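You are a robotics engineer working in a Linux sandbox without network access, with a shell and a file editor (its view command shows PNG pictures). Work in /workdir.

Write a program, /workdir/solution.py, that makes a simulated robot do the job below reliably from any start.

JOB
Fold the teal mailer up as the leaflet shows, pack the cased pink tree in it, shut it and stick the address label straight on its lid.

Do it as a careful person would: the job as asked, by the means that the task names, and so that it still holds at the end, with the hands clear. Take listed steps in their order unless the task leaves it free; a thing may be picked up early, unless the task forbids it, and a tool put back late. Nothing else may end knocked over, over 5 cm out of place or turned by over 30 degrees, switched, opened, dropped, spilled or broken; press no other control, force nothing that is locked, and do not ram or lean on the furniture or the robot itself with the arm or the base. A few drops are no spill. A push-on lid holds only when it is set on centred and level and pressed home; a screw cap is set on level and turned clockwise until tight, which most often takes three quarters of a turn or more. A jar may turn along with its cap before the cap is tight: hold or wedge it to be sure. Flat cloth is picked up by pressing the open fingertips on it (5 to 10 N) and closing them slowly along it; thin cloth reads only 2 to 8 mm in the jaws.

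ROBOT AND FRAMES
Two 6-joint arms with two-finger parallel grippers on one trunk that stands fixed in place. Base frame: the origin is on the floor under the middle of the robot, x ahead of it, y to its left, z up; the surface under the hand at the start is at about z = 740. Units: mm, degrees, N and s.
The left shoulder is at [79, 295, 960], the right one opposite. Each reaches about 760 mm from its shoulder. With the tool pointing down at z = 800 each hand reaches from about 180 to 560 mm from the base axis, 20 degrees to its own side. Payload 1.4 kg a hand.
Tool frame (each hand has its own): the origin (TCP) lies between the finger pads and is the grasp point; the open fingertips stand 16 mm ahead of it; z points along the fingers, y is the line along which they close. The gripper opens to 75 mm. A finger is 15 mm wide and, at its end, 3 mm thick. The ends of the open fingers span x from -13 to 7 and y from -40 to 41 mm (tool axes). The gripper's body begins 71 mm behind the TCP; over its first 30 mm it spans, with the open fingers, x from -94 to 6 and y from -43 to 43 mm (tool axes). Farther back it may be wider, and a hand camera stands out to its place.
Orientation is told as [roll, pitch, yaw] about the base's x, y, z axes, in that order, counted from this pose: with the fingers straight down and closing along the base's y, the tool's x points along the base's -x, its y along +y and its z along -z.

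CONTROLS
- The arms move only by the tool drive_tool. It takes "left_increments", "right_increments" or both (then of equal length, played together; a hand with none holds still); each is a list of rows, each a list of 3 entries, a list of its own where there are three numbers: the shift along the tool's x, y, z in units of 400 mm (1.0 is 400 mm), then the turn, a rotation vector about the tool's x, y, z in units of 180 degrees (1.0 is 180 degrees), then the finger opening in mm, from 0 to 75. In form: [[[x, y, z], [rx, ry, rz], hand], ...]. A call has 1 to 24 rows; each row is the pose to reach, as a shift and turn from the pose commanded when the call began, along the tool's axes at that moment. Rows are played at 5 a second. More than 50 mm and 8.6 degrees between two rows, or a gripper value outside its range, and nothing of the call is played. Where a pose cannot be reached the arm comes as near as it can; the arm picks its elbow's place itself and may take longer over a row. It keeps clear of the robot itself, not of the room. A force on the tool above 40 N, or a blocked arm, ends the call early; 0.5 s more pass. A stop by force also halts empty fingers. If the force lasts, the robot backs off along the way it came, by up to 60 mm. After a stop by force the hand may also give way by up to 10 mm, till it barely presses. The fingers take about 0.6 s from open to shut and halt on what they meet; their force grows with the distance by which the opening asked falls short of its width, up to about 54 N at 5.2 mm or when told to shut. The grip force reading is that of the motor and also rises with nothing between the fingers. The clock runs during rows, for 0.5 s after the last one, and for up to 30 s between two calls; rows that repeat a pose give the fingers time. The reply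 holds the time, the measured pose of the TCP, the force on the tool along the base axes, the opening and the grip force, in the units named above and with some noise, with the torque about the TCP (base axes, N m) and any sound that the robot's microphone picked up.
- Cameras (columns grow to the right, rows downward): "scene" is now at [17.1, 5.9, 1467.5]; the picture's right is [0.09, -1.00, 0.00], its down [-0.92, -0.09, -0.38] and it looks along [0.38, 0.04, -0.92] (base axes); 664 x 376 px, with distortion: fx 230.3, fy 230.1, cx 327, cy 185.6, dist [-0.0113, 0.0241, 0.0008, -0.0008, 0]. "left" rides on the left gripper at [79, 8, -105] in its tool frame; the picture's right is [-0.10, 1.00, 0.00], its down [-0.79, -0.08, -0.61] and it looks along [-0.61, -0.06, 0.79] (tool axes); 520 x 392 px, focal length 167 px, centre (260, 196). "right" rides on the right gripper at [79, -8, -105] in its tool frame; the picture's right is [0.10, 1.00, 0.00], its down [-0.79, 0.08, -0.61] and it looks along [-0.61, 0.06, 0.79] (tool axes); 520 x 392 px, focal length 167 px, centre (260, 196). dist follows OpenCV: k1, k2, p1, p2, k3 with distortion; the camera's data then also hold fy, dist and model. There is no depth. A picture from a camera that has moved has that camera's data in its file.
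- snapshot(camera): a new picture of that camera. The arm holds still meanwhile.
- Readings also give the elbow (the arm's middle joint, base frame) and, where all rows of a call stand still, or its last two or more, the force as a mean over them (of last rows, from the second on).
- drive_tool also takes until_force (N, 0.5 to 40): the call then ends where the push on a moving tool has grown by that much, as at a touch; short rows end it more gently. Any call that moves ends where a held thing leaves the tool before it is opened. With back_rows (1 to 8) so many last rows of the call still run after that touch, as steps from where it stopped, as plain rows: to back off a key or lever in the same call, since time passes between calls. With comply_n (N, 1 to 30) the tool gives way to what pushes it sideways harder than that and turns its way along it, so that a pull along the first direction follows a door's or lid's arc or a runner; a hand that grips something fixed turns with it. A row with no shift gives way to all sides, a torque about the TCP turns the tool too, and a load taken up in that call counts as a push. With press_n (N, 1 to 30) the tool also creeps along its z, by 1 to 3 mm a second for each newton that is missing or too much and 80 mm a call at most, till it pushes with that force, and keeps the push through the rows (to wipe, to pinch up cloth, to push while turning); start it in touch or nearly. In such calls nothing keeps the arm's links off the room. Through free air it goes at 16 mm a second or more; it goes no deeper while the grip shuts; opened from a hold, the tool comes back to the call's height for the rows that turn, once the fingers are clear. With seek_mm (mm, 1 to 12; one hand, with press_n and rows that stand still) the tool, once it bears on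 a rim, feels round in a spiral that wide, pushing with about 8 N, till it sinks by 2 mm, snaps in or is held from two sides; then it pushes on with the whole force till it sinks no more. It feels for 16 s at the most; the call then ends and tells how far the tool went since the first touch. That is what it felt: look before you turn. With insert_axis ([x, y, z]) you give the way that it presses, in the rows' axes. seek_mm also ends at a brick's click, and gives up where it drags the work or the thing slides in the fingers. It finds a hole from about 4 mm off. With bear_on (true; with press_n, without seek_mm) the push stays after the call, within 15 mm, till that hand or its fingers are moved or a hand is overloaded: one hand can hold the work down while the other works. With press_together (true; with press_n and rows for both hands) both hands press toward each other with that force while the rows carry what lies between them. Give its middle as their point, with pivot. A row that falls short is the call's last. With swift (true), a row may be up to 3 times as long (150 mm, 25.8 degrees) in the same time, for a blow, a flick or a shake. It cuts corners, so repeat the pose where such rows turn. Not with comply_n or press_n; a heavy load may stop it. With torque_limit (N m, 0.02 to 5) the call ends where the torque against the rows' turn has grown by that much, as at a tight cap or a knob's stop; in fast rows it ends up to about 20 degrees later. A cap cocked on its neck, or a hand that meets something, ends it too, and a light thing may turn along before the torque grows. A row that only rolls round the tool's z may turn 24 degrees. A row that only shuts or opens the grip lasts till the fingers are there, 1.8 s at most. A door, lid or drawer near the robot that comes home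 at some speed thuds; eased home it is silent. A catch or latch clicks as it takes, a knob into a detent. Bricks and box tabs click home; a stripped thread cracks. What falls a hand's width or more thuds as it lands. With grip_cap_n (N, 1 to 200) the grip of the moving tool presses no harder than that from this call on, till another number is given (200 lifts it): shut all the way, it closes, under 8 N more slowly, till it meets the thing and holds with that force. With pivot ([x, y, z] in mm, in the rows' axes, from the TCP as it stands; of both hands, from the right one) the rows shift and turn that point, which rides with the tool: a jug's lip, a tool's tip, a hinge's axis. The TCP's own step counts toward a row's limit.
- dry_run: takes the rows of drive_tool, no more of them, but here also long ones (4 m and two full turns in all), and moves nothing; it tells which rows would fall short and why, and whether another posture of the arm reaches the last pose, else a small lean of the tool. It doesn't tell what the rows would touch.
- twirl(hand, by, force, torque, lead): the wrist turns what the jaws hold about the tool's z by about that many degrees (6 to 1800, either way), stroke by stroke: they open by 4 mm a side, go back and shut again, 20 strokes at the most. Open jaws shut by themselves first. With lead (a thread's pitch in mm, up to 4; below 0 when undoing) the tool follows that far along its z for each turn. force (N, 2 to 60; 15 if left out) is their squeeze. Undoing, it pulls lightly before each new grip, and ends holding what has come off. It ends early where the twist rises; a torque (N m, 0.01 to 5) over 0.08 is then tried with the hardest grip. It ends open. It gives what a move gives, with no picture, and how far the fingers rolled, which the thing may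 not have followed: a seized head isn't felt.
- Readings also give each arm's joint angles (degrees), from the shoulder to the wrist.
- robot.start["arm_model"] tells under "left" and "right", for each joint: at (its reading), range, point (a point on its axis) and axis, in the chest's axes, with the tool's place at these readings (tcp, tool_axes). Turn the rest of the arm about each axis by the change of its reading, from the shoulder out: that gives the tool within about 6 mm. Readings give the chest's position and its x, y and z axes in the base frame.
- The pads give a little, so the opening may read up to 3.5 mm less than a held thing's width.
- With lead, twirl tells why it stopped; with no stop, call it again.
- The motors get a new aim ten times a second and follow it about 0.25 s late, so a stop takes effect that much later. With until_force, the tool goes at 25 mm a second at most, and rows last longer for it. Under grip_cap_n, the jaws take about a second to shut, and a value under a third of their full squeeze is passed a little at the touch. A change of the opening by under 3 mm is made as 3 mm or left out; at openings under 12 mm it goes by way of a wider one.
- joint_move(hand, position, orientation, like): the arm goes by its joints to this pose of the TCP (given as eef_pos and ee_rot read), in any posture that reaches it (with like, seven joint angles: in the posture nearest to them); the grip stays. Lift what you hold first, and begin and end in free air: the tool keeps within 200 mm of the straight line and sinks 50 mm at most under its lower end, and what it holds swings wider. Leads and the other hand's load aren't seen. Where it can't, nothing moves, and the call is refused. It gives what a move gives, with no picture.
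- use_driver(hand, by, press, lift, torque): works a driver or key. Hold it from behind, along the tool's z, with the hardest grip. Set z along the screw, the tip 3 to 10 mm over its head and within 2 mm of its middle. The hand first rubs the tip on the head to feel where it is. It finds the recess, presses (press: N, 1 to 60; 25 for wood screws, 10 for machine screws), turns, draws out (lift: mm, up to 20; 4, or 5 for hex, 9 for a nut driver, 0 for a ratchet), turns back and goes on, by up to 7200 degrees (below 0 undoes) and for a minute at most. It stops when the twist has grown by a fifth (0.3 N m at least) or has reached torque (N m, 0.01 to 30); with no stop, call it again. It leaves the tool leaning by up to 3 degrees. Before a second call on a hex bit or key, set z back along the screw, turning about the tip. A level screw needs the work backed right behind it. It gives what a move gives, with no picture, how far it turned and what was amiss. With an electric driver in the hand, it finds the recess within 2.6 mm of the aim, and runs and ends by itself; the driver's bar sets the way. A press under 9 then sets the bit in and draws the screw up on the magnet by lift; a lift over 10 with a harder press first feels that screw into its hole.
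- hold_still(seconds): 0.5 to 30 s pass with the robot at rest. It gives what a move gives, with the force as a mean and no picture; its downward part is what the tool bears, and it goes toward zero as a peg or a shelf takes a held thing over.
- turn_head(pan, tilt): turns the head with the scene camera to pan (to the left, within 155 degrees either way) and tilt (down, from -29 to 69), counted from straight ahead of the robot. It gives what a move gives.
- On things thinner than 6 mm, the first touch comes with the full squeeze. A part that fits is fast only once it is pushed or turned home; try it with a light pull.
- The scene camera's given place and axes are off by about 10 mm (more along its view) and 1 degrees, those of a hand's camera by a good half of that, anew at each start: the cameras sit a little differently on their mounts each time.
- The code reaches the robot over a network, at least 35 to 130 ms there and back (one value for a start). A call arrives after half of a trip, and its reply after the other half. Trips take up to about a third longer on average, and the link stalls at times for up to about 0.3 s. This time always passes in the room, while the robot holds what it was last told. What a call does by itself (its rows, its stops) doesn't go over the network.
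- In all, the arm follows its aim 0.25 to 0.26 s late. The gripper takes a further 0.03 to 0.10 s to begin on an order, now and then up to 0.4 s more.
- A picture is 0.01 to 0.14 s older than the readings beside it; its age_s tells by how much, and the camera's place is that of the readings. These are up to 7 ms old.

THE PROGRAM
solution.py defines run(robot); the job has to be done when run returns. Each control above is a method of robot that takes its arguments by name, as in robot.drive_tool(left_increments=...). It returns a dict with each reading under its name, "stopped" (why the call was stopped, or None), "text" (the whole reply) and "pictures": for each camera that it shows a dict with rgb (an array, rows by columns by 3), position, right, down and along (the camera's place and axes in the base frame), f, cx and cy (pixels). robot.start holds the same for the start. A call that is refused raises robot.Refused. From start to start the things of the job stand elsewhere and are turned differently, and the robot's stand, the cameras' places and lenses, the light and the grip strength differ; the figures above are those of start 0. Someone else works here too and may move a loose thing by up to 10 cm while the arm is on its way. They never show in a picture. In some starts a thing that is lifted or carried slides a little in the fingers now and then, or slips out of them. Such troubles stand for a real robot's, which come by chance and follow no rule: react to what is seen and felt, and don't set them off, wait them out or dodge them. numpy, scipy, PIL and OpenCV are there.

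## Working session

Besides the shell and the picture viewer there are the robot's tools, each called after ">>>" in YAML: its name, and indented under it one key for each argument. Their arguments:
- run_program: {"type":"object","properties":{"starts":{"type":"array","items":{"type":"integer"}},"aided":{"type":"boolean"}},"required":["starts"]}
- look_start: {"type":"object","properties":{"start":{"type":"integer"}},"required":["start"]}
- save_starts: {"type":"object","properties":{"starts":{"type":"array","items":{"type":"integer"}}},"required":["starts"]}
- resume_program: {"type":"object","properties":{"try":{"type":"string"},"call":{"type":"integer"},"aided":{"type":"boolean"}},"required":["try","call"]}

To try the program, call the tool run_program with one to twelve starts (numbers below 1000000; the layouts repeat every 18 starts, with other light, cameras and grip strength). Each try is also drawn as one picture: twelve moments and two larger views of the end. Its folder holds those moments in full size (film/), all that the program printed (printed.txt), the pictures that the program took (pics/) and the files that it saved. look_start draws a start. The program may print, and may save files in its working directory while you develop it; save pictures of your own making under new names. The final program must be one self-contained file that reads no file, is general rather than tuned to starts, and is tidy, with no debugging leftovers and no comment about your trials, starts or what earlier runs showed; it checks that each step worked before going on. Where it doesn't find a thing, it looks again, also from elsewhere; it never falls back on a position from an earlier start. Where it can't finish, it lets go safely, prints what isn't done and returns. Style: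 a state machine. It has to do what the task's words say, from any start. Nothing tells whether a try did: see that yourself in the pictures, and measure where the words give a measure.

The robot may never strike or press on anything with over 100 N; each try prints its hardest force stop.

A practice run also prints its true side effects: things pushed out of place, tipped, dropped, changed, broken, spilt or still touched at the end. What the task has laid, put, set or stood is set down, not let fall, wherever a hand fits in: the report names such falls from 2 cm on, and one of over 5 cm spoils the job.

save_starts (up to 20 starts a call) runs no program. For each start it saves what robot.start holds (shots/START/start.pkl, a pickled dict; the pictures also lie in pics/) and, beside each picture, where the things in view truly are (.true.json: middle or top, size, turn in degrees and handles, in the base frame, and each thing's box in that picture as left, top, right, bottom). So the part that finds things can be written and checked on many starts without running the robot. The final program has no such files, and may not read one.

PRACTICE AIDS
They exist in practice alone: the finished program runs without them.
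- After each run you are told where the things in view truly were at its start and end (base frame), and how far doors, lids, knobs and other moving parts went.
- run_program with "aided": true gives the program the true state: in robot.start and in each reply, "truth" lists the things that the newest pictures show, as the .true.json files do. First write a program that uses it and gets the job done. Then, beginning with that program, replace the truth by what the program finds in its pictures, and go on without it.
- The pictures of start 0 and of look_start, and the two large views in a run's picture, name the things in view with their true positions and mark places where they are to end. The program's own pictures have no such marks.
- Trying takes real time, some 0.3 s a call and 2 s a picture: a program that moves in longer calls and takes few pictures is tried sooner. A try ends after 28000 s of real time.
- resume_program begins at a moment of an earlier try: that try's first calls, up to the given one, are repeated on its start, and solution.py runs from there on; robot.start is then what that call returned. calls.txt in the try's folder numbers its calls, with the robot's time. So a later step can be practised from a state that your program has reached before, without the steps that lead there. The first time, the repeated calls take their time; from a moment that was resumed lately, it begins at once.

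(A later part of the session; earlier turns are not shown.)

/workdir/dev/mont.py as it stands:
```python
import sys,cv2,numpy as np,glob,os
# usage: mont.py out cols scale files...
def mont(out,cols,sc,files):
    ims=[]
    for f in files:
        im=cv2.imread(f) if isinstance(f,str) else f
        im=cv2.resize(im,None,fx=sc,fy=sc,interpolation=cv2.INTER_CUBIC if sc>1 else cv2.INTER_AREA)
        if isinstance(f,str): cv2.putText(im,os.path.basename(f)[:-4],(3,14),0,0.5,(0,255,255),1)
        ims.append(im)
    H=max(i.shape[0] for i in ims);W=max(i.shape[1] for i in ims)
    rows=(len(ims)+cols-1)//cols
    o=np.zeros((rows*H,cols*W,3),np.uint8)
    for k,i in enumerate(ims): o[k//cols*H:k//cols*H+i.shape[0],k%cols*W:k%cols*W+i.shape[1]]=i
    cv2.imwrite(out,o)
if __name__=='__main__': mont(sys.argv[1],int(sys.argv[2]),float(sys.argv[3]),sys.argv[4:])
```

```bash
cd /workdir; awk '$1>=820 && $1<=837' runs/107_start27/log.txt | grep -v ' l \[' | cut -c1-240; echo; awk '$1>=856 && $1<=874' runs/107_start27/log.txt | grep -v ' l \[' | cut -c1-240;  ls runs/107_start27/pics | grep png| awk -F_ '$1>=800 && $1<=1000' | tr '\n' ' '; sed -n 660,666p runs/107_start21/calls.txt | cut -c1-200
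```

```text
820 r [-48.2 -154.3 95.7] err [0.5 1.5 6.5] rot [0 -0 0] F [-2 1 -4] gap 75>74.6 0N travel<approach
821 LOOK right 0.70 291 2.4s front 90/89 back 84/86 lid ?/-4 tuck ?/4 Lfear ?/90 Lbear 90/89 Louter 90/90 Ltop 80/80 Linner 99/100 Rfear 83/88 Rbear 77/78 Router 27/27 Rtop 54/67 Rinner 13/-0 Rwing 4/-0 box 455 151 29
822 r [-53.2 -169.8 75.2] err [-0.0 1.1 3.8] rot [0 0 0] F [-6 2 -2] gap 75>74.6 0N settle<approach
823 r [-54.4 -169.5 72.9] err [-1.2 1.4 1.5] rot [-0 0 0] F [-5 1 -3] gap 75>74.6 0N settle<approach
824 r [-54.1 -170.5 72.9] err [-0.8 0.4 1.4] rot [-0 0 0] F [-3 1 -4] gap 75>74.6 0N settle<approach
825 r [-53.6 -170.5 72.1] err [-0.3 0.3 0.7] rot [0 0 -0] F [1 -0 -4] gap 75>74.6 0N settle<approach
826 r [-4.1 -131.9 34.1] err [0.9 -8.5 5.4] rot [-1 -0 -1] F [8 1 -4] gap 75>74.9 0N close_side<fold
827 r [-1.5 -119.6 50.9] err [3.4 -5.3 9.1] rot [-0 -1 -1] F [2 3 -1] gap 75>74.9 1N strive<close_side
828 r [-1.1 -106.6 61.6] err [4.7 -2.5 10.9] rot [-0 -1 -0] F [2 2 -2] gap 75>74.9 0N strive<close_side
829 r [0.1 -96.7 66.1] err [6.1 -4.2 10.2] rot [-1 -2 -0] F [2 2 -2] gap 75>74.9 0N strive<close_side
830 r [-0.8 -79.3 69.1] err [5.1 0.4 11.4] rot [-0 -2 0] F [3 2 -2] gap 75>74.9 1N strive<close_side
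831 r [-0.7 -83.5 67.6] err [5.2 6.6 19.3] rot [1 -2 1] F [7 0 -5] gap 48>49.7 0N reach<close_side
832 r [0.7 -79.8 63.5] err [6.6 11.4 16.6] rot [1 -2 1] F [6 1 -2] gap 46>46.8 0N reach<close_side
833 r [1.0 -80.9 63.1] err [7.0 10.3 17.9] rot [1 -2 1] F [7 2 -5] gap 46>46.8 0N reach<close_side
834 r [1.1 -80.8 63.3] err [6.3 10.0 18.0] rot [1 -2 1] F [5 1 -7] gap 46>46.8 0N reach<close_side
835 r [1.8 -81.5 63.1] err [7.0 9.6 17.8] rot [1 -2 1] F [5 1 -9] gap 46>46.5 0N reach<close_side
836 r [1.5 -80.8 62.7] err [6.7 10.3 17.4] rot [1 -2 1] F [7 1 -10] gap 46>46.5 0N reach<close_side

856 r [-56.8 -162.7 95.6] err [0.7 3.7 5.1] rot [-0 -0 1] F [-2 -0 -3] gap 46>46.8 0N travel<approach
857 r [-54.8 -163.3 96.6] err [2.7 3.1 6.1] rot [-0 -1 0] F [1 -1 -2] gap 75>74.6 0N travel<approach
858 LOOK right 0.77 266 0.8s front 90/89 back 84/87 lid ?/-3 Lfear ?/90 Lbear 90/89 Louter 90/90 Ltop 80/80 Linner 99/100 Rfear 86/90 Rbear 80/72 Router 44/45 Rtop 56/67 Rinner 19/7 Rwing 4/3 box 454 144 29
859 r [-57.5 -162.8 93.7] err [0.0 2.6 2.2] rot [-0 -0 0] F [-5 1 -1] gap 75>74.6 0N settle<approach
860 r [-57.6 -165.2 93.4] err [-0.1 0.3 1.9] rot [0 0 0] F [-7 2 -2] gap 75>74.6 0N settle<approach
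861 r [-58.4 -164.5 91.3] err [-0.8 0.9 -0.2] rot [0 0 0] F [-3 0 -2] gap 75>74.6 0N settle<approach
862 r [-58.3 -165.6 91.5] err [-0.8 -0.1 -0.0] rot [0 0 -0] F [1 -1 -2] gap 75>74.6 0N settle<approach
863 r [-20.0 -120.3 50.3] err [0.1 -7.3 7.1] rot [-0 -0 -1] F [6 2 -3] gap 75>74.6 0N close_side<fold
864 r [-19.5 -103.2 63.1] err [0.5 2.1 13.5] rot [0 -1 0] F [3 2 -3] gap 75>74.6 0N strive<close_side
865 r [-19.6 -96.3 65.7] err [0.6 1.1 11.7] rot [0 -0 0] F [0 1 -3] gap 75>74.6 0N strive<close_side
866 r [-19.2 -90.2 67.4] err [0.5 -2.1 10.6] rot [1 -0 0] F [-4 3 -3] gap 75>74.6 0N strive<close_side
867 r [-19.2 -79.3 68.5] err [0.5 -0.4 10.8] rot [0 -0 -0] F [1 1 -3] gap 75>74.6 0N strive<close_side
868 r [-17.5 -83.6 65.6] err [2.2 5.7 17.4] rot [1 -1 1] F [4 1 -5] gap 48>49.7 0N reach<close_side
869 r [-17.1 -82.5 63.5] err [2.9 7.9 16.6] rot [1 -1 1] F [9 2 -3] gap 46>46.5 0N reach<close_side
870 r [-16.9 -83.5 62.8] err [3.1 7.0 17.5] rot [0 -1 1] F [6 1 -5] gap 46>46.5 0N reach<close_side
871 r [-16.4 -83.2 62.5] err [3.4 7.2 17.2] rot [1 -1 1] F [-3 -1 -9] gap 46>46.5 0N reach<close_side
872 r [-16.5 -83.2 61.9] err [3.3 7.2 16.6] rot [0 -1 1] F [-3 -2 -11] gap 46>46.5 0N reach<close_side
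873 r [-16.5 -83.3 61.3] err [3.3 7.2 16.0] rot [0 -1 1] F [0 -1 -12] gap 46>46.5 0N reach<close_side
874 r [-17.1 -84.4 64.3] err [-0.6 -1.1 3.0] rot [-1 0 -0] F [-3 -1 -1] gap 46>46.5 0N back_off<recover
815_scene.png 816_left.png 817_right.png 819_left.png 830_right.png 837_right.png 849_right.png 855_scene.png 856_left.png 857_right.png 859_left.png 869_right.png 891_scene.png 892_left.png 893_right.png 896_left.png 906_right.png 930_scene.png 931_left.png 932_right.png 935_left.png 950_scene.png 951_left.png 952_right.png 954_left.png 965_right.png 987_scene.png 988_left.png 989_right.png 992_left.png 660 1210.2 s drive_tool
661 1213.3 s drive_tool
662 1213.4 s snapshot
663 1213.5 s snapshot
664 1213.7 s snapshot
665 1223.5 s drive_tool
666 1224.8 s drive_tool
```

```bash
cd /workdir; python3 dev/mont.py w/v.png 3 1.0 runs/107_start21/pics/{645_right,652_right,665_right}.png runs/107_start27/pics/{830_right,837_right,849_right}.png
```

```text
(no output)
```

View /workdir/w/v.png

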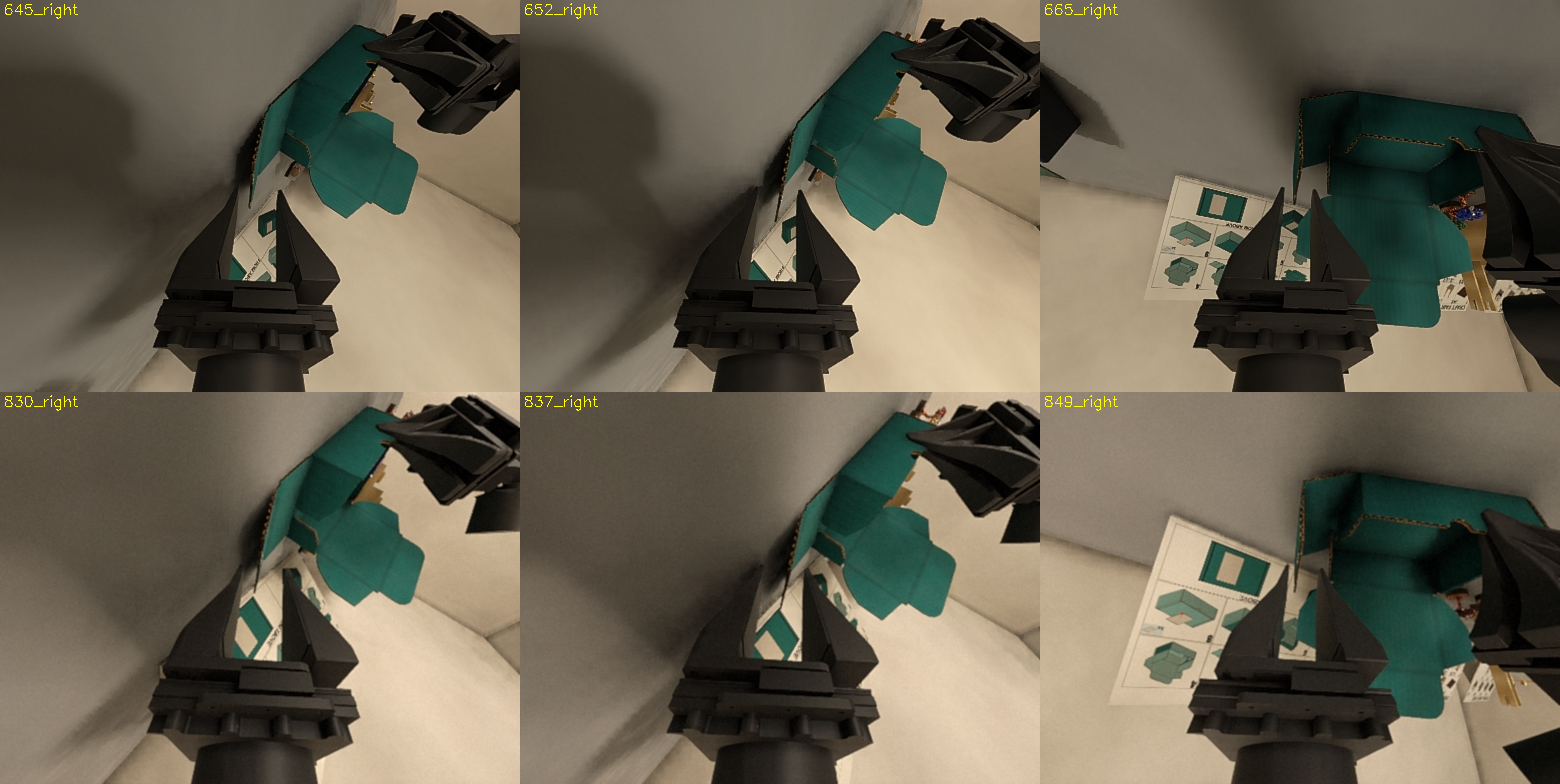

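```bash
cd /workdir/src; cat e_body.py
```

```text
from contextlib import suppress
from copy import deepcopy
from functools import partial
from operator import attrgetter
from scipy.sparse import csgraph, csr_array
from scipy.spatial.distance import cdist
from dd_room import *

# ---------------------------------------------------------------------------
# Moving the arms to true poses, and looking
# ---------------------------------------------------------------------------

RAISED = np.array([-20, -5, 90, 75, 90, 0.0])   # joint angles of an arm that is high over the table


class Trouble(Exception):
    """A step has not gone as it should."""


class Slip(Trouble):
    """What a hand held has left it."""


class Stroke:
    """Poses for a tool to pass, with its opening and the force that its point `at` exerts at each."""

    def __init__(self, poses, gap=None, force=(0, 0, 0), at=None):
        self.poses, self.at = np.reshape(poses, (-1, 4, 4)), at
        self.gaps = None if gap is None else np.broadcast_to(gap, len(self.poses))
        self.forces = np.broadcast_to(force, (len(self.poses), 3))

    def end(self):
        return Stroke(self.poses[-1], None if self.gaps is None else self.gaps[-1], self.forces[-1], self.at)


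class Arm:
    def __init__(self, hand, start):
        self.hand, self.gap, self.held, self.contact = hand, 75.0, np.zeros((0, 4)), TIP
        self.read(start)
        self.adopt()
        self.given_mount = inv(self.measured) @ View(start['pictures'][hand]).given
        self.mount = self.given_mount

    def read(self, reply):
        R = Rotation.from_euler('xyz', reply[f'{self.hand}_ee_rot'], degrees=True)
        self.measured = shift(reply[f'{self.hand}_eef_pos']) @ spin(R.as_rotvec(degrees=True)) @ DOWN
        self.q = inverse(self.hand, self.measured)
        self.opening = reply[f'{self.hand}_finger_gap']

    def adopt(self):
        """Take the measured pose as the commanded one."""
        self.command, self.goal, self.force, self.lead = self.measured, self.q, np.zeros(3), np.zeros(6)

    @property
    def load(self):
        """Torques of the motors beyond the arm's weight."""
        return STIFFNESS * np.radians(inverse(self.hand, self.command) - self.q)

    def lead_rows(self, goals):
        """How far each joint's command has to be ahead of it, against friction."""
        leads = []
        for step in np.diff(np.vstack([self.goal, goals]), axis=0):
            moving = abs(step) > 0.02
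            self.lead = np.where(moving, np.clip(self.lead + 2 * step, -FRICTION, FRICTION), self.lead)
            leads.append(self.lead)
        return np.array(leads)


def loaded(hand, q, contact, force):
    """The joint commands with which a point of the tool exerts a force while the arm stands at q."""
    torques = (levers(hand, q, apply(forward(hand, q), contact)) @ force[..., None])[..., 0]
    return q + torques * (FLEX + np.degrees(1 / STIFFNESS))


def joined(ball_sets):
    return tuple(np.concatenate(part) for part in zip(*ball_sets))


def ball_distance(points, centres, radii):
    flat = points.reshape(-1, 3)
    parts = np.array_split(flat, 1 + len(flat) * len(radii) // 10 ** 6)
    return np.concatenate([(cdist(part, centres) - radii).min(1) for part in parts]).reshape(points.shape[:-1])


def row_count(A, B, pace, turn):
    return int(np.ceil(max(norm(B[:3, 3] - A[:3, 3]) / pace, norm(rotvec(inv(A) @ B)) / turn, 1e-6)))


class Body:
    """The robot together with what is believed about it and the mailer."""

    def __init__(self, robot):
        self.robot, self.belief, self.room = robot, Belief(), None
        self.arms = {hand: Arm(hand, robot.start) for hand in SIDE}
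        self.random, self.clicks = np.random.default_rng(0), 0
        self.shunned, self.mishaps = [], []   # poses of a hand and spots of the mailer with which the present job failed

    def call(self, control, **arguments):
        try:
            reply = getattr(self.robot, control)(**arguments)
        except self.robot.Refused as refusal:
            raise Trouble(f'{control} was refused: {refusal}')
        if 'time_s' in reply:
            for arm in self.arms.values():
                arm.read(reply)
        self.clicks += sum(line.count('click') for line in reply['text'].splitlines() if line.startswith('heard'))
        return reply

    def tool(self, hand):
        arm = self.arms[hand]
        return self.belief.tool(hand, arm.q, arm.load)

    def aim(self, hand):
        return self.belief.tool(hand, self.arms[hand].goal)

    def balls_at(self, hand, q, gap, load=0):
        """Balls that cover an arm and what it holds."""
        (centres, radii), held = self.belief.balls(hand, q, gap, load), self.arms[hand].held
        return np.concatenate([centres, carry(self.belief.tool(hand, q, load), held[:, :3])], -2), np.r_[radii, held[:, 3]]

    def balls(self, hand):
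        arm = self.arms[hand]
        return self.balls_at(hand, arm.q, max(arm.opening, 0), arm.load)

    def wait(self, seconds):
        for part in np.diff(np.linspace(0, seconds, int(np.ceil(seconds / 30)) + 1)):
            self.call('hold_still', seconds=float(part))

    def play(self, tracks, rest=0, **options):
        """Play rows of (joint goals, openings, forces) for one hand or both; returns the replies' text."""
        commands, gaps = {}, {}
        for hand, (goals, openings, forces) in tracks.items():
            arm = self.arms[hand]
            q = loaded(hand, goals, arm.contact, forces) + arm.lead_rows(goals)
            commands[hand] = np.concatenate([[arm.command], forward(hand, np.clip(q, Q_MIN + 1, Q_MAX - 1))])
            gaps[hand] = np.clip(openings, 0, 75)
            arm.goal, arm.gap, arm.force = goals[-1], gaps[hand][-1], forces[-1]
        rows = []
        for i in range(len(goals)):
            count = max(row_count(C[i], C[i + 1], 48, 8.4) for C in commands.values())
            rows += [{hand: (blend(C[i], C[i + 1], (k + 1) / count), gaps[hand][i]) for hand, C in commands.items()}
                     for k in range(count)]
        rows += rest * rows[-1:]
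        text = ''
        for first in range(0, len(rows), 24):
            chunk = rows[first:first + 24]
            for hand in tracks:
                steps = inv(self.arms[hand].command) @ np.array([row[hand][0] for row in chunk])
                options[f'{hand}_increments'] = [
                    [(step[:3, 3] / 400).tolist(), (rotvec(step) / 180).tolist(), float(row[hand][1])]
                    for step, row in zip(steps, chunk)]
            reply = self.call('drive_tool', **options)
            text += reply['text']
            if reply['stopped'] or 'out of reach' in reply['text']:
                for hand in tracks:
                    self.arms[hand].adopt()
                reason = reply['stopped'] or 'out of reach'
                raise (Slip if 'left the tool' in reason else Trouble)(f'a move ended early: {reason}')
            for hand in tracks:
                self.arms[hand].command = chunk[-1][hand][0]
        return text

    def move(self, strokes, sliding=False, **options):
        """Move the tools along straight lines through the poses of their strokes. Where card is meant to be
        sliding in the fingers, a stop for that is passed over."""
        for _ in range(4 * sliding):
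            with suppress(Slip):
                return self.trace(strokes, **options)
            strokes = {hand: stroke.end() for hand, stroke in strokes.items()}
        return self.trace(strokes, **options)

    def trace(self, strokes, pace=20, turn=5, rest=0, **options):
        keys = {}
        for hand, stroke in strokes.items():
            arm = self.arms[hand]
            arm.contact = arm.contact if stroke.at is None else stroke.at
            gaps = np.full(len(stroke.poses), arm.gap) if stroke.gaps is None else stroke.gaps
            keys[hand] = (np.concatenate([[self.aim(hand)], stroke.poses]), np.r_[arm.gap, gaps],
                          np.vstack([arm.force, stroke.forces]))
        parts = {hand: [] for hand in keys}
        for i in range(len(stroke.poses)):
            count = max(max(row_count(poses[i], poses[i + 1], pace, turn), int(norm(forces[i + 1] - forces[i]) / 5))
                        for poses, _, forces in keys.values())
            t = np.arange(1, count + 1) / count
            for hand, (poses, gaps, forces) in keys.items():
                goals = self.belief.joints(hand, blend(poses[i], poses[i + 1], t))
                if joint_margin(goals).min() < -6:
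                    raise Trouble(f'the {hand} hand cannot follow its path')
                parts[hand].append((goals, gaps[i] + t * (gaps[i + 1] - gaps[i]),
                                    forces[i] + t[:, None] * (forces[i + 1] - forces[i])))
        return self.play({hand: [np.concatenate(p) for p in zip(*parts[hand])] for hand in parts}, rest, **options)

    def go(self, hand, poses, gap=None, force=(0, 0, 0), at=None, **options):
        return self.move({hand: Stroke(poses, gap, force, at)}, **options)

    def can_take(self, hand, pose, force):
        """Tells if the command for a pose and a force stays within the joints' range and off the plate."""
        command = loaded(hand, self.belief.joints(hand, pose), TIP, force)
        return joint_margin(command) > 1.5 and (beyond(PLATE, arm_balls(hand, command, 0)[0]) - RADII).min() > 3

    def grip(self, hand, gap, rest=3, **options):
        arm = self.arms[hand]
        return self.play({hand: (arm.goal[None], np.array([gap]), arm.force[None])}, rest, **options)

    def settle(self, hand, pose=None, within=0.8):
        """In free air, trim the command until the fingertips are where they should be."""
        arm = self.arms[hand]
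        if pose is not None:
            self.go(hand, pose, rest=1)
        for _ in range(4):
            if norm(apply(arm.measured, TIP) - apply(forward(hand, arm.goal), TIP)) < within:
                return
            miss = arm.goal - arm.q
            arm.lead = np.clip(arm.lead + miss + 0.5 * FRICTION * np.sign(miss) * (abs(miss) > 0.08), -1.2, 1.2)
            self.grip(hand, arm.gap, rest=1)

    def distances(self, centres, others):
        """Distances of points from the things on the table, the table, the plate and the other arm's balls."""
        table = centres[..., 2] - TABLE
        things = self.room.obstacles(centres) if self.room else table
        return things, table, beyond(PLATE, centres), ball_distance(centres, *others) - 10

    def clearance(self, hand, q, gap):
        """Distances of an arm at the readings q from the mailer, and those other distances."""
        centres, radii = self.balls_at(hand, q, gap)
        card = card_distance(self.belief.box @ folded(self.belief.folds), centres).min(0)
        return (np.stack([card, *self.distances(centres, self.balls(OTHER[hand]))], -2) - radii).min(-1)

    def free_way(self, hand, start, end, gap):
        """Joint angles that lead through free air from one posture to another, by a road map whose roads are
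        checked as they are needed. Near its ends the way may be about as tight as they are."""
        ends = np.array([start, end])
        tight, tools = np.minimum(self.clearance(hand, ends, gap), 25), self.belief.tool(hand, ends)
        marks = np.array([TIP, WRIST_CENTRE])

        def lack(q):
            if not len(q):
                return np.zeros(0)
            away = norm(carry(self.belief.tool(hand, q), marks)[:, None] - carry(tools, marks)).mean(-1)
            needed = np.minimum((tight + away[..., None] / 8).min(1) - 3, 22)
            return np.maximum((needed - self.clearance(hand, q, gap)).max(1), -joint_margin(q))

        def road(a, b):
            return np.linspace(a, b, int(abs(b - a).max() / 1.5) + 2)[1:]

        if lack(road(start, end)).max() <= 0:
            return road(start, end)
        height, lean = grid((15, 40, 90, 150), (0, 0.5, 1)).T[..., None]
        above = shift(0, 0, (1 - lean) * height) @ tools @ shift(0, 0, -lean * height)
        share = np.array([0.15, 0.3, 0.6, 1])[:, None, None]
        nodes = np.vstack([ends, *self.belief.joints(hand, above), *(ends + share * (RAISED - ends)),
                           *(ends + share * (RAISED - ends) * (0, 1, 1, 1, 0, 0))])
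        for allowed in (0, 0, 0, 3, 6, 12):
            nodes = nodes[(lack(nodes) <= allowed) | (np.arange(len(nodes)) < 2)]
            nodes = nodes[np.r_[:min(len(nodes), 40), max(len(nodes) - 40, 40):len(nodes)]]
            lengths, checked = cdist(*2 * [nodes * (1, 1, 1, 0.6, 0.6, 0.4)]) ** 1.2 + 8, set()
            first, second = np.triu_indices(len(nodes), 1)
            for t in (0.5, 0.25, 0.75):
                free = lack(nodes[first] + t * (nodes[second] - nodes[first])) <= allowed
                lengths[first[~free], second[~free]] = lengths[second[~free], first[~free]] = 0
                first, second = first[free], second[free]
            for _ in range(100):
                before, chain = csgraph.dijkstra(lengths, indices=1, return_predecessors=True)[1], [0]
                while chain[-1] not in (1, -9999):
                    chain.append(before[chain[-1]])
                if chain[-1] != 1:
                    break
                for a, b in zip(chain, chain[1:]):
                    if (a, b) not in checked and lack(road(nodes[a], nodes[b])).max() > allowed:
                        lengths[a, b] = lengths[b, a] = 0
                        break
                    checked.add((a, b))
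                else:
                    return np.vstack([road(nodes[a], nodes[b]) for a, b in zip(chain, chain[1:])])
            seeds = ends[self.random.integers(2, size=80)]
            seeds += self.random.random((80, 1)) ** 2 * (nodes[self.random.integers(len(nodes), size=80)] - seeds)
            steps = self.random.normal((0, -0.4, -0.4, 0, 0, 0), 1, seeds.shape) * self.random.uniform(2, 15, (80, 1))
            nodes = np.vstack([nodes, seeds + steps])
        raise Trouble(f'no free way for the {hand} hand')

    def travel(self, hand, pose, gap=None):
        """Take a hand through free air to a pose, slowly where it passes near things."""
        arm = self.arms[hand]
        gap = arm.gap if gap is None else gap
        start, end = arm.goal, self.belief.joints(hand, pose)
        if joint_margin(end) < 0:
            raise Trouble(f'the {hand} hand cannot reach its place')
        if gap < arm.gap - 3:
            self.grip(hand, gap, rest=2)
        q = self.free_way(hand, start, end, arm.opening if len(arm.held) else arm.gap)
        tools = forward(hand, np.vstack([start, q]))
        haste = np.clip(self.clearance(hand, q, arm.gap)[:, :2].min(1) / 45, 0.3, 1)
        effort = np.cumsum(np.maximum(norm(np.diff(tools[:, :3, 3], axis=0)) / 36,
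                                      norm(rotvec(inv(tools[:-1]) @ tools[1:])) / 8) / haste)
        marks = np.linspace(0, effort[-1], int(effort[-1]) + 2)[1:]
        q = vec(*[np.interp(marks, np.r_[0, effort], column) for column in np.vstack([start, q]).T])
        self.play({hand: (q, np.full(len(q), arm.gap), np.zeros((len(q), 3)))}, rest=1)
        if gap != arm.gap:
            self.grip(hand, gap, rest=2)

    def snapshot(self, camera):
        return View(self.call('snapshot', camera=camera)['pictures'][camera])

    def camera(self, name, view, x=None):
        """The true pose of the camera that took a picture just now."""
        if name == 'scene':
            return self.belief.scene(view.given, x)
        arm = self.arms[name]
        return self.belief.tool(name, inverse(name, view.given @ inv(arm.given_mount)), arm.load, x) @ arm.mount

    def both_arms(self):
        return joined(map(self.balls, SIDE))

    def sight(self, name, view):
        riding = np.concatenate([np.full(len(self.balls(hand)[1]), hand == name) for hand in SIDE])
        return view, partial(self.camera, name, view), np.repeat((0.3, 0.03) if name == 'scene' else (0.7, 0.15), 3), riding

    def look(self, *cameras, guesses=(), views=None):
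        """Learn from the pictures of these cameras if the mailer fits them. Each guess (crease angles by name)
        is tried too. A poor fit is tried again with more doubt. A panel that is not seen is sought, if a guess
        names it or all cameras are looking."""
        views = views or {name: self.snapshot(name) for name in cameras}
        sights, balls, belief = [self.sight(*item) for item in views.items()], self.both_arms(), self.belief
        belief.doubt()

        def attempt(guess, doubt=0, first=None, handicap=8):
            trial = deepcopy(belief)
            trial.doubt(doubt)
            trial.x = trial.x if first is None else first.copy()
            for crease, angle in guess.items():
                trial.expect_fold(crease, angle, 7)
            for _ in range(3):
                fit = trial.fit(sights, balls)
                moved, trial.x = abs(fit.x - trial.x).max(), fit.x
                if moved < 3:
                    break
            fit.merit -= handicap
            return fit

        by_merit = attrgetter('merit')
        best = max([attempt({}, handicap=0), *map(attempt, guesses)], key=by_merit)
        for doubt in (6, 15, 40):
            if best.share < 0.72:
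                best = max(best, attempt({}, doubt, handicap=20), key=by_merit)
        named = np.array([len(views) > 2 or any(panel.name in guess for guess in guesses) for panel in PANELS])
        sought = belief.locked | (abs(belief.folds) < 2) | ~named
        while best.share > 0.35 and sought.sum() < len(PANELS) and (suspects := best.suspects(~sought)):
            sought[suspects[0]] = True
            angle = best.scan(suspects[0])
            if abs(angle - best.folds[suspects[0]]) > 5:
                best = max(best, attempt({PANELS[suspects[0]].name: angle}, 2, best.x, 14), key=by_merit)
        if best.good:
            belief.x, belief.P = best.x, best.P
        return best
```

```bash
cd /workdir; cut -c1-230 runs/107_start34/printed.txt | grep -v 'held thing left' | sed -n 1,200p | awk '/\[12\]/{p=1} p' | head -14; grep -n '##' runs/107_start34/log.txt | sed -n 14,22p; grep -c click runs/107_start34/printed.txt
```

```text
701-751 [12] fold in the right front ear: True | front ?/77 back ?/56 Rfear ?/80 | box 418 -22 -11 est 421 -15 -10 145s 477M
  use ll 1 [[0, -22, -58], [0, -22, 2]] hold front 26 5 at [421. -15. -10.] 0s
751-788 [13] crease the top of the left side: True | front ?/81 Louter ?/22 Ltop ?/67 Linner ?/11 | box 416 -19 -10 est 421 -14 -10 165s 477M
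  spot [460.  40. -10.] 2s
  advance 799 3 True [460.  40. -10.] 27s
  use ll 8 [[0, -40, -42], [0, -40, 0]] hold left back ear 26 -0 at [461.  39. -10.] 34s
  !! 855 heard: click, click
  !! 857 left hand out of reach, approached as far as the arm can: row 1 (row 1: the arm can't take that pose from this posture; short by 0.0 mm and 4.0 degrees)
788-857 [14] close the left side: TROUBLE | front 84/82 back ?/93 lid ?/-8 Lfear 90/80 Lbear 90/78 Louter 90/19 Ltop 80/67 Linner 99/9 Rfear 79/80 Rbear 82/81 | box 452 44 -10 est 463 37 -12 246s 477M
close the left side: a move ended early: out of reach
  use ll 10 [[90, 4, 0], [90, 4, 0]] at [454.  49.  -8.] 0s
869-887 [15] press the left side home: False | back ?/90 lid ?/-4 Lfear ?/91 Lbear ?/88 Louter ?/93 Ltop 87/80 Linner ?/99 | box 450 43 -9 est 454 49 -8 35s 477M
  use ll 18 [[0, -40, -42], [0, -40, 0]] hold front 26 6 at [454.  49.  -8.] 0s
887-950 [14] close the left side: True | front ?/89 | box 441 53 -7 est 445 59 -6 295s 477M
677:## 652 fold in the left front ear True
732:## 701 fold in the right back ear True
787:## 751 fold in the right front ear True
822:## 788 crease the top of the left side True
920:## 857 close the left side TROUBLE
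931:## 869 close the left side True
948:## 887 press the left side home False
1036:## 950 close the left side True
1053:## 968 press the left side home False
1
```

```bash
cd /workdir; for a in 684 741 781 842 882 941; do awk -v a=$a '$1>=a-2 && $1<=a+6' runs/107_start21/log.txt | grep ' r \[' | grep -v settle| cut -c1-120; echo; done
```

```text
684 r [-0.4 -116.9 50.4] err [4.6 -4.9 6.2] rot [-1 -0 -0] F [-2 2 -4] gap 75>74.7 0N close_side<fold
685 r [1.2 -96.7 65.4] err [5.8 7.2 15.3] rot [1 -1 0] F [-4 -1 -2] gap 75>74.7 0N strive<close_side
686 r [1.4 -95.9 65.0] err [6.2 1.1 10.7] rot [-0 -1 -0] F [-5 -1 -3] gap 75>74.7 0N strive<close_side
687 r [1.2 -90.3 66.7] err [5.8 -2.2 9.9] rot [-0 -1 -1] F [1 1 -5] gap 75>74.7 0N strive<close_side
688 r [1.6 -80.6 68.7] err [6.3 -1.2 11.1] rot [-0 -1 -0] F [-1 1 -5] gap 75>74.7 0N strive<close_side
689 r [1.6 -80.1 69.0] err [6.5 -0.7 11.3] rot [-0 -1 -0] F [-2 -0 -5] gap 75>74.7 0N strive<close_side
690 r [2.0 -81.0 66.6] err [6.9 8.8 18.3] rot [1 -2 1] F [-3 -1 -5] gap 48>49.5 0N reach<close_side

742 r [-15.1 -116.7 52.2] err [4.9 -5.6 7.1] rot [-0 -0 -1] F [-0 4 -6] gap 75>74.7 0N close_side<fold
743 r [-14.9 -96.6 65.4] err [5.1 7.2 14.9] rot [1 -1 0] F [-3 0 -4] gap 75>74.4 0N strive<close_side
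744 r [-15.1 -94.5 65.7] err [5.4 1.9 11.3] rot [1 -1 -0] F [-2 1 -4] gap 75>74.4 0N strive<close_side
745 r [-14.9 -87.4 67.5] err [4.9 -0.0 10.7] rot [0 -1 0] F [-2 1 -7] gap 75>74.4 0N strive<close_side
746 r [-15.0 -79.0 68.2] err [4.3 -0.6 10.5] rot [0 -1 -0] F [0 1 -6] gap 75>74.4 0N strive<close_side
747 r [-13.4 -84.6 62.8] err [6.0 4.3 14.6] rot [1 -1 0] F [-1 1 -7] gap 48>49.2 0N reach<close_side

782 r [16.9 -112.7 54.0] err [7.0 -4.4 6.5] rot [-1 -1 -1] F [0 1 -7] gap 75>75.0 0N close_side<fold
783 r [17.9 -93.3 66.0] err [7.1 7.5 14.2] rot [1 -2 1] F [0 0 -2] gap 75>75.0 0N strive<close_side
784 r [18.3 -90.5 66.6] err [7.6 3.9 11.5] rot [1 -2 0] F [-1 0 -2] gap 75>75.0 0N strive<close_side
785 r [18.2 -84.6 67.9] err [7.3 2.0 10.9] rot [0 -2 0] F [-1 0 -4] gap 75>75.0 0N strive<close_side
786 r [18.2 -78.8 68.6] err [7.2 -0.1 10.9] rot [0 -2 -0] F [1 1 -6] gap 75>75.0 0N strive<close_side
787 r [19.6 -79.5 67.2] err [8.5 9.6 19.0] rot [2 -2 1] F [-0 -1 -7] gap 48>47.7 0N reach<close_side

840 r [-15.8 -94.2 65.1] err [4.1 7.5 13.5] rot [1 -1 0] F [1 1 -10] gap 75>74.7 0N strive<close_side
841 r [-15.8 -89.6 66.8] err [4.4 5.1 11.9] rot [1 -1 0] F [1 2 -8] gap 75>74.7 0N strive<close_side
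842 r [-15.2 -82.2 67.8] err [4.9 4.5 10.9] rot [1 -1 0] F [1 2 -9] gap 75>74.7 0N strive<close_side
843 r [-15.6 -76.7 67.9] err [3.9 1.4 10.2] rot [1 -1 0] F [4 5 -10] gap 75>74.7 0N strive<close_side
844 r [-13.8 -84.5 59.9] err [5.7 3.9 11.6] rot [1 -1 -0] F [2 3 -12] gap 48>49.2 0N reach<close_side
845 r [-13.9 -85.0 58.8] err [5.7 4.6 11.9] rot [1 -1 0] F [1 2 -8] gap 46>46.2 1N reach<close_side
846 r [-14.2 -85.5 58.8] err [5.4 4.2 13.5] rot [1 -1 0] F [0 1 -8] gap 46>46.2 0N reach<close_side
847 r [-13.5 -85.5 58.8] err [6.2 4.2 13.5] rot [0 -1 0] F [-2 -2 -13] gap 46>46.2 0N reach<close_side
848 r [-13.4 -85.4 58.8] err [6.1 4.3 13.5] rot [1 -1 0] F [-1 -1 -16] gap 46>46.2 1N reach<close_side

883 r [-15.8 -111.3 54.4] err [4.2 -3.1 6.9] rot [-1 -0 -1] F [4 5 -13] gap 75>75.0 0N close_side<fold
884 r [-15.7 -89.9 66.3] err [3.7 10.3 14.4] rot [2 -1 1] F [0 -1 -8] gap 75>75.0 0N strive<close_side
885 r [-15.1 -87.7 67.0] err [4.8 5.8 11.9] rot [1 -1 0] F [1 0 -8] gap 75>74.7 0N strive<close_side
886 r [-15.3 -80.7 67.7] err [4.2 5.0 10.7] rot [1 -1 0] F [2 0 -9] gap 75>74.7 0N strive<close_side
887 r [-15.4 -75.1 68.2] err [4.4 2.2 10.6] rot [1 -1 0] F [0 3 -10] gap 75>75.0 0N strive<close_side
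888 r [-12.9 -83.2 60.7] err [6.8 4.4 12.4] rot [1 -1 -0] F [0 2 -11] gap 48>48.0 0N reach<close_side

942 r [-0.6 -112.0 55.5] err [4.4 -3.8 7.9] rot [-0 -1 -1] F [3 4 -5] gap 75>75.0 0N close_side<fold
943 r [3.8 -88.4 72.9] err [8.3 12.5 21.0] rot [2 -2 1] F [-4 -2 -3] gap 75>75.0 0N strive<close_side
944 r [4.0 -90.3 72.0] err [9.1 5.0 16.9] rot [1 -2 0] F [-3 -1 -3] gap 75>75.0 0N strive<close_side
945 r [5.9 -85.1 73.4] err [10.6 1.1 16.3] rot [1 -2 -0] F [-4 -1 -5] gap 75>75.0 0N strive<close_side
946 r [5.3 -75.3 73.5] err [9.2 2.5 15.8] rot [1 -2 -0] F [-5 -3 -5] gap 75>75.0 0N strive<close_side
947 r [3.7 -76.4 67.8] err [7.8 11.9 19.5] rot [2 -3 1] F [-4 -3 -4] gap 48>49.5 0N reach<close_side
```

```bash
cd /workdir; grep -h 'heard' runs/*/printed.txt | sed 's/.*heard/heard/' | sort | uniq -c; grep -H "robot's body" runs/{09,10}*/printed.txt | cut -c1-200 | awk -F: '!s[$1]++'; awk '$1>=1071 && $1<=1081' runs/107_start25/log.txt | cut -c1-150;  awk '$1>=212 && $1<=224' runs/107_start27/log.txt | cut -c1-150; cat src/a_geom.py | sed -n 85,228p
```

```text
     21 heard: click, click
runs/094_start7/printed.txt:  !! 130 left hand out of reach, approached as far as the arm can: row 7 (row 7: the arm would meet the robot's body; short by 4.0 mm and 1.0 degrees)
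runs/100_start7/printed.txt:  !! 207 left hand out of reach, approached as far as the arm can: row 5 (row 5: the arm would meet the robot's body; short by 5.0 mm and 1.0 degrees)
runs/101_start7/printed.txt:  !! 214 left hand out of reach, approached as far as the arm can: row 2 (row 2: the arm would meet the robot's body; short by 26.0 mm and 6.0 degrees)
runs/107_start25/printed.txt:  !! 1077 right hand out of reach, approached as far as the arm can: row 5 (row 5: the arm would meet the robot's body; short by 8.0 mm and 8.0 degrees)
runs/107_start27/printed.txt:  !! 222 right hand out of reach, approached as far as the arm can: row 3 (row 3: the arm would meet the robot's body; short by 9.0 mm and 1.0 degrees)
runs/107_start34/printed.txt:  !! 271 right hand out of reach, approached as far as the arm can: row 2 (row 2: the arm would meet the robot's body; short by 11.0 mm and 2.0 degrees)
1071 LOOK scene left right 0.82 662 1.0s front 91/90 back ?/91 lid ?/91 tuck 82/89 Lfear 90/90 Lbear ?/90 Louter 90/89 Ltop 80/80 Linner 99/100 Lwing 
1073 r [118.7 -331.0 152.3] err [-0.3 -2.3 0.9] rot [-1 -0 -0] F [0 -1 -1] gap 64>62.4 0N travel<see_label
1074 r [118.5 -331.1 152.4] err [-0.4 -2.5 1.0] rot [-0 -1 -0] F [3 2 -0] gap 75>74.9 0N travel<see_label
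1076 r [118.4 -331.1 152.4] err [-0.5 -2.4 1.0] rot [-0 -1 -0] F [3 1 -0] gap 26>26.1 0N travel<take_label
1077 r [97.8 -360.1 142.8] err [0.0 0.0 0.0] rot [0 0 -0] F [0 0 0] gap 26>26.1 0N travel<take_label
1078 r [208.1 -427.4 274.6] err [-0.2 -2.1 -1.8] rot [0 0 0] F [4 3 4] gap 26>26.1 0N travel<park
1081 LOOK scene left right 0.86 660 0.5s front 91/90 back ?/91 lid ?/91 tuck 82/89 Lfear ?/90 Lbear ?/90 Louter 90/89 Ltop 80/80 Linner 99/100 Lwing ?
212 r [-111.6 -26.7 38.9] err [-1.0 3.3 -0.7] rot [0 0 0] F [-2 -4 -1] gap 75>74.9 0N travel<approach
213 r [-111.6 -26.7 39.0] err [-1.0 3.4 -0.5] rot [0 0 0] F [-2 -4 -1] gap 75>74.9 0N travel<approach
214 LOOK right 0.81 216 0.2s Linner 23/23 Rinner 24/24 box 336 -46 -9
215 r [-52.5 -27.1 41.0] err [-0.7 3.0 -1.1] rot [0 0 0] F [-2 -3 -0] gap 75>74.9 0N settle<approach
216 r [-52.7 -26.8 7.6] err [-0.8 3.2 -0.5] rot [0 0 0] F [-2 -3 -1] gap 75>74.9 0N settle<pinch
217 r [-51.3 -32.7 6.9] err [0.6 -2.6 -1.2] rot [-0 0 -0] F [-3 -3 1] gap 75>74.9 0N settle<pinch
218 r [-52.4 -31.7 7.2] err [-0.5 -1.7 -0.9] rot [-0 -0 -0] F [-1 -0 1] gap 75>74.9 0N settle<pinch
219 r [-51.6 -28.5 8.7] err [0.3 1.6 0.6] rot [0 -0 -0] F [-1 -1 1] gap 75>74.9 0N settle<pinch
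220 r [-52.1 -30.1 8.5] err [-0.3 -0.1 0.4] rot [-0 0 0] F [-1 -2 1] gap 75>74.9 0N settle<pinch
221 r [-51.3 -28.7 2.8] err [0.6 1.3 0.7] rot [0 -0 0] F [0 2 -2] gap 75>74.9 0N pinch<fold
222 r [-53.7 -28.7 0.3] err [0.0 0.0 0.0] rot [-0 0 0] F [0 0 0] gap 75>74.6 0N bear<pinch
223 r [-53.6 -28.8 0.3] err [0.1 -0.1 0.0] rot [0 -0 0] F [-0 0 -0] gap 75>74.6 0N back_off<recover
224 r [-53.6 -28.8 0.3] err [0.1 -0.1 0.0] rot [0 -0 0] F [-0 0 -0] gap 75>74.6 0N back_off<recover
    return np.einsum('...ij,...j->...i', M[..., :3, :3], np.asarray(p, float)) + M[..., :3, 3]


def carry(M, points):
    """Every point by every pose."""
    return points @ np.swapaxes(M[..., :3, :3], -1, -2) + M[..., None, :3, 3]


def beyond(planes, points):
    """How far points lie outside the convex body that these planes bound."""
    return (planes[:, :3] @ points.reshape(-1, 3).T + planes[:, 3:]).max(0).reshape(points.shape[:-1])


def blend(A, B, t):
    t = np.asarray(t, float)[..., None]
    return shift(t * (B[:3, 3] - A[:3, 3])) @ A @ spin(t * rotvec(inv(A) @ B))


def on_table(x, y, yaw):
    return shift(x, y, TABLE) @ spin(0, 0, yaw)


def spot(M):
    """x, y and yaw of a pose."""
    return vec(M[..., 0, 3], M[..., 1, 3], atand(M[..., 1, 0], M[..., 0, 0]))


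# ---------------------------------------------------------------------------
# The arms
# ---------------------------------------------------------------------------

SIDE = {'left': 1, 'right': -1}
HAND = {1: 'left', -1: 'right'}
OTHER = {'left': 'right', 'right': 'left'}
Q_MIN = np.array([-148, -88, 2, -88, 2, -118.0])
Q_MAX = np.array([173, 118, 175, 88, 178, 118.0])
STIFFNESS = np.array([75, 75, 77, 10.5, 10.8, 10.5])     # N m / rad of the motors
FLEX = np.array([0, 0.05, 0.06, 0.15, 0.3, 0.1])        # degrees / N m behind the encoders
FRICTION = np.array([0.08, 0.25, 0.18, 0.1, 0.12, 0.1])  # degrees that a joint trails
MASSES = [(1.2, (0, 0, 140)), (1.0, (130, 0, 50)), (0.45, (20, 0, -50)), (0.4, (0, 0, -30)),
          (0.55, (-35, 0, -75))]
UPPER_ARM, FOREARM, FOREARM_RISE = 264.0, np.hypot(245, 60), atand(60, 245)
WRIST_CENTRE = np.array([-44, 0, -166.3])


def shoulder(hand):
    return np.array([60, 300 * SIDE[hand], 960.0])


def links(hand, q):
    """Frames of the upper arm, the forearm, the two wrist links and the tool."""
    s, q = SIDE[hand], np.moveaxis(q, -1, 0)
    upper = shift(shoulder(hand)) @ turn_about(2, -s * q[0]) @ shift(20, 0, 0) @ turn_about(1, q[1])
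    fore = upper @ shift(0, 0, UPPER_ARM) @ turn_about(1, q[2] - 90)
    wrist = fore @ shift(245, 0, 60) @ turn_about(1, q[3] - 90)
    yoke = wrist @ shift(0, 0, -74) @ turn_about(0, s * (q[4] - 90))
    return upper, fore, wrist, yoke, yoke @ turn_about(2, s * q[5]) @ (DOWN @ shift(-WRIST_CENTRE))


def forward(hand, q):
    return links(hand, q)[-1]


def inverse(hand, M):
    """Joint angles for a tool pose; far outside their range where there are none."""
    w = apply(M, WRIST_CENTRE) - shoulder(hand)
    heading = atand(w[..., 1], w[..., 0])
    R = turn_about(2, -heading) @ M @ DOWN
    pitch, twist = atand(R[..., 0, 2], R[..., 2, 2]), atand(R[..., 1, 0], R[..., 1, 1])
    roll = -np.degrees(np.arcsin(np.clip(R[..., 1, 2], -1, 1)))
    out, up = norm(w[..., :2]) - 20 + 74 * sind(pitch), w[..., 2] + 74 * cosd(pitch)
    span = np.hypot(out, up)
    k = (UPPER_ARM ** 2 + span ** 2 - FOREARM ** 2) / (2 * UPPER_ARM * span)
    lift = atand(out, up) - np.degrees(np.arccos(np.clip(k, -1, 1)))
    droop = FOREARM_RISE - atand(up - UPPER_ARM * cosd(lift), out - UPPER_ARM * sind(lift))
    elbow = droop - lift + 90 - 500 * np.maximum(k - 1, 0)
    s = SIDE[hand]
    return vec(-s * heading, lift, elbow, pitch - droop + 90, 90 + s * roll, s * twist)


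def joint_margin(q):
    """Degrees to the nearest joint limit; a stretched elbow counts as one."""
    stretch = (q[..., 2] - FOREARM_RISE - 12) / 2
    return np.minimum(np.minimum(q - Q_MIN, Q_MAX - q).min(-1), stretch)


def joint_axes(hand, F):
    """Direction of each joint's axis and a point on it, from the links' frames."""
    s = SIDE[hand]
    return list(zip([np.array([0, 0, -s]), F[0][..., :3, 1], F[1][..., :3, 1], F[2][..., :3, 1],
                     s * F[3][..., :3, 0], s * F[3][..., :3, 2]],
                    [shoulder(hand)] + [F[i][..., :3, 3] for i in (0, 1, 2, 3, 3)]))


def levers(hand, q, point):
    """Metres that a point moves per radian of each joint."""
    return np.stack([np.cross(axis, point - origin) / 1000 for axis, origin in joint_axes(hand, links(hand, q))], -2)


def weight_torque(hand, q):
    F = links(hand, q)
    weights = [(9.81e-3 * mass, apply(M, centre)) for M, (mass, centre) in zip(F, MASSES)]
    arms = [(axis, sum(w * (p - origin) for w, p in weights[max(i - 1, 0):]))
            for i, (axis, origin) in enumerate(joint_axes(hand, F))]
    return vec(*[axis[..., 0] * arm[..., 1] - axis[..., 1] * arm[..., 0] for axis, arm in arms])


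# Points of the tool: the middle of the shut fingertips, their corner on the camera's side, and the pads' middle.
TIP, HEEL, PAD = np.array([-1, 0, 16.0]), np.array([5, 0, 16.0]), np.array([-5, 0, 0.0])


def posed(point, yaw=0, pitch=0, roll=0, at=TIP):
    """Tool pose with its point `at` on `point`. Unturned, the fingers point down and close along y
    with the camera toward -x; pitch leans the hand toward +x and roll toward -y."""
    return shift(point) @ spin(0, 0, yaw) @ spin(roll, 0, 0) @ spin(0, pitch, 0) @ DOWN @ shift(-at)


FINGER_BALLS = np.array([(x, y, z, r) for z, y, r, xs in (
    (13, 0, 3.5, (3, -5)), (5, 0, 4.5, (2, -7, -14)), (-6, 1, 6, (1, -10, -21)),
    (-19, 3, 8, (0, -14, -27)), (-34, 6, 10, (-2, -20, -37)), (-52, 11, 13, (-4, -24, -44, -64)))
    for x in xs], float)
BODY_BALLS = np.array(
    [(x, y, -74, 15) for x in (-6, -31, -56, -81) for y in (-31, -10, 10, 31)]
    + [(-82, 0, -93, 17)] + [(-44, 0, z, 33) for z in (-105, -135, -165)]
    + [(x, 0, -113, 13) for x in (0, 20, 40, 60)] + [(86, 0, -114, 25)], float)
ARM_BALLS = [np.array([(0, 0, z, 48) for z in (50, 100, 155, 210, 264)], float),
             np.array([(x, 0, 57, 42) for x in (10, 60, 110, 160, 205)], float),
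             np.array([(5, 0, -8, 48), (45, 0, -74, 35), (78, 0, -74, 35)], float)]
FINGERS = 2 * len(FINGER_BALLS)


RADII = np.concatenate([FINGER_BALLS, FINGER_BALLS, BODY_BALLS, *ARM_BALLS])[:, 3]
HAND_BALLS = FINGERS + len(BODY_BALLS)


def hand_balls(M, gap):
    fingers = [carry(M @ shift(0, s * np.asarray(gap) / 2, 0), FINGER_BALLS[:, :3] * (1, s, 1)) for s in (1, -1)]
    return np.concatenate([*fingers, carry(M, BODY_BALLS[:, :3])], -2)


def arm_balls(hand, q, gap):
    """Centres and radii of balls that cover an arm, the fingers first."""
    F = links(hand, q)
    return np.concatenate([hand_balls(F[-1], gap)] + [carry(M, b[:, :3]) for M, b in zip(F, ARM_BALLS)], -2), RADII
```

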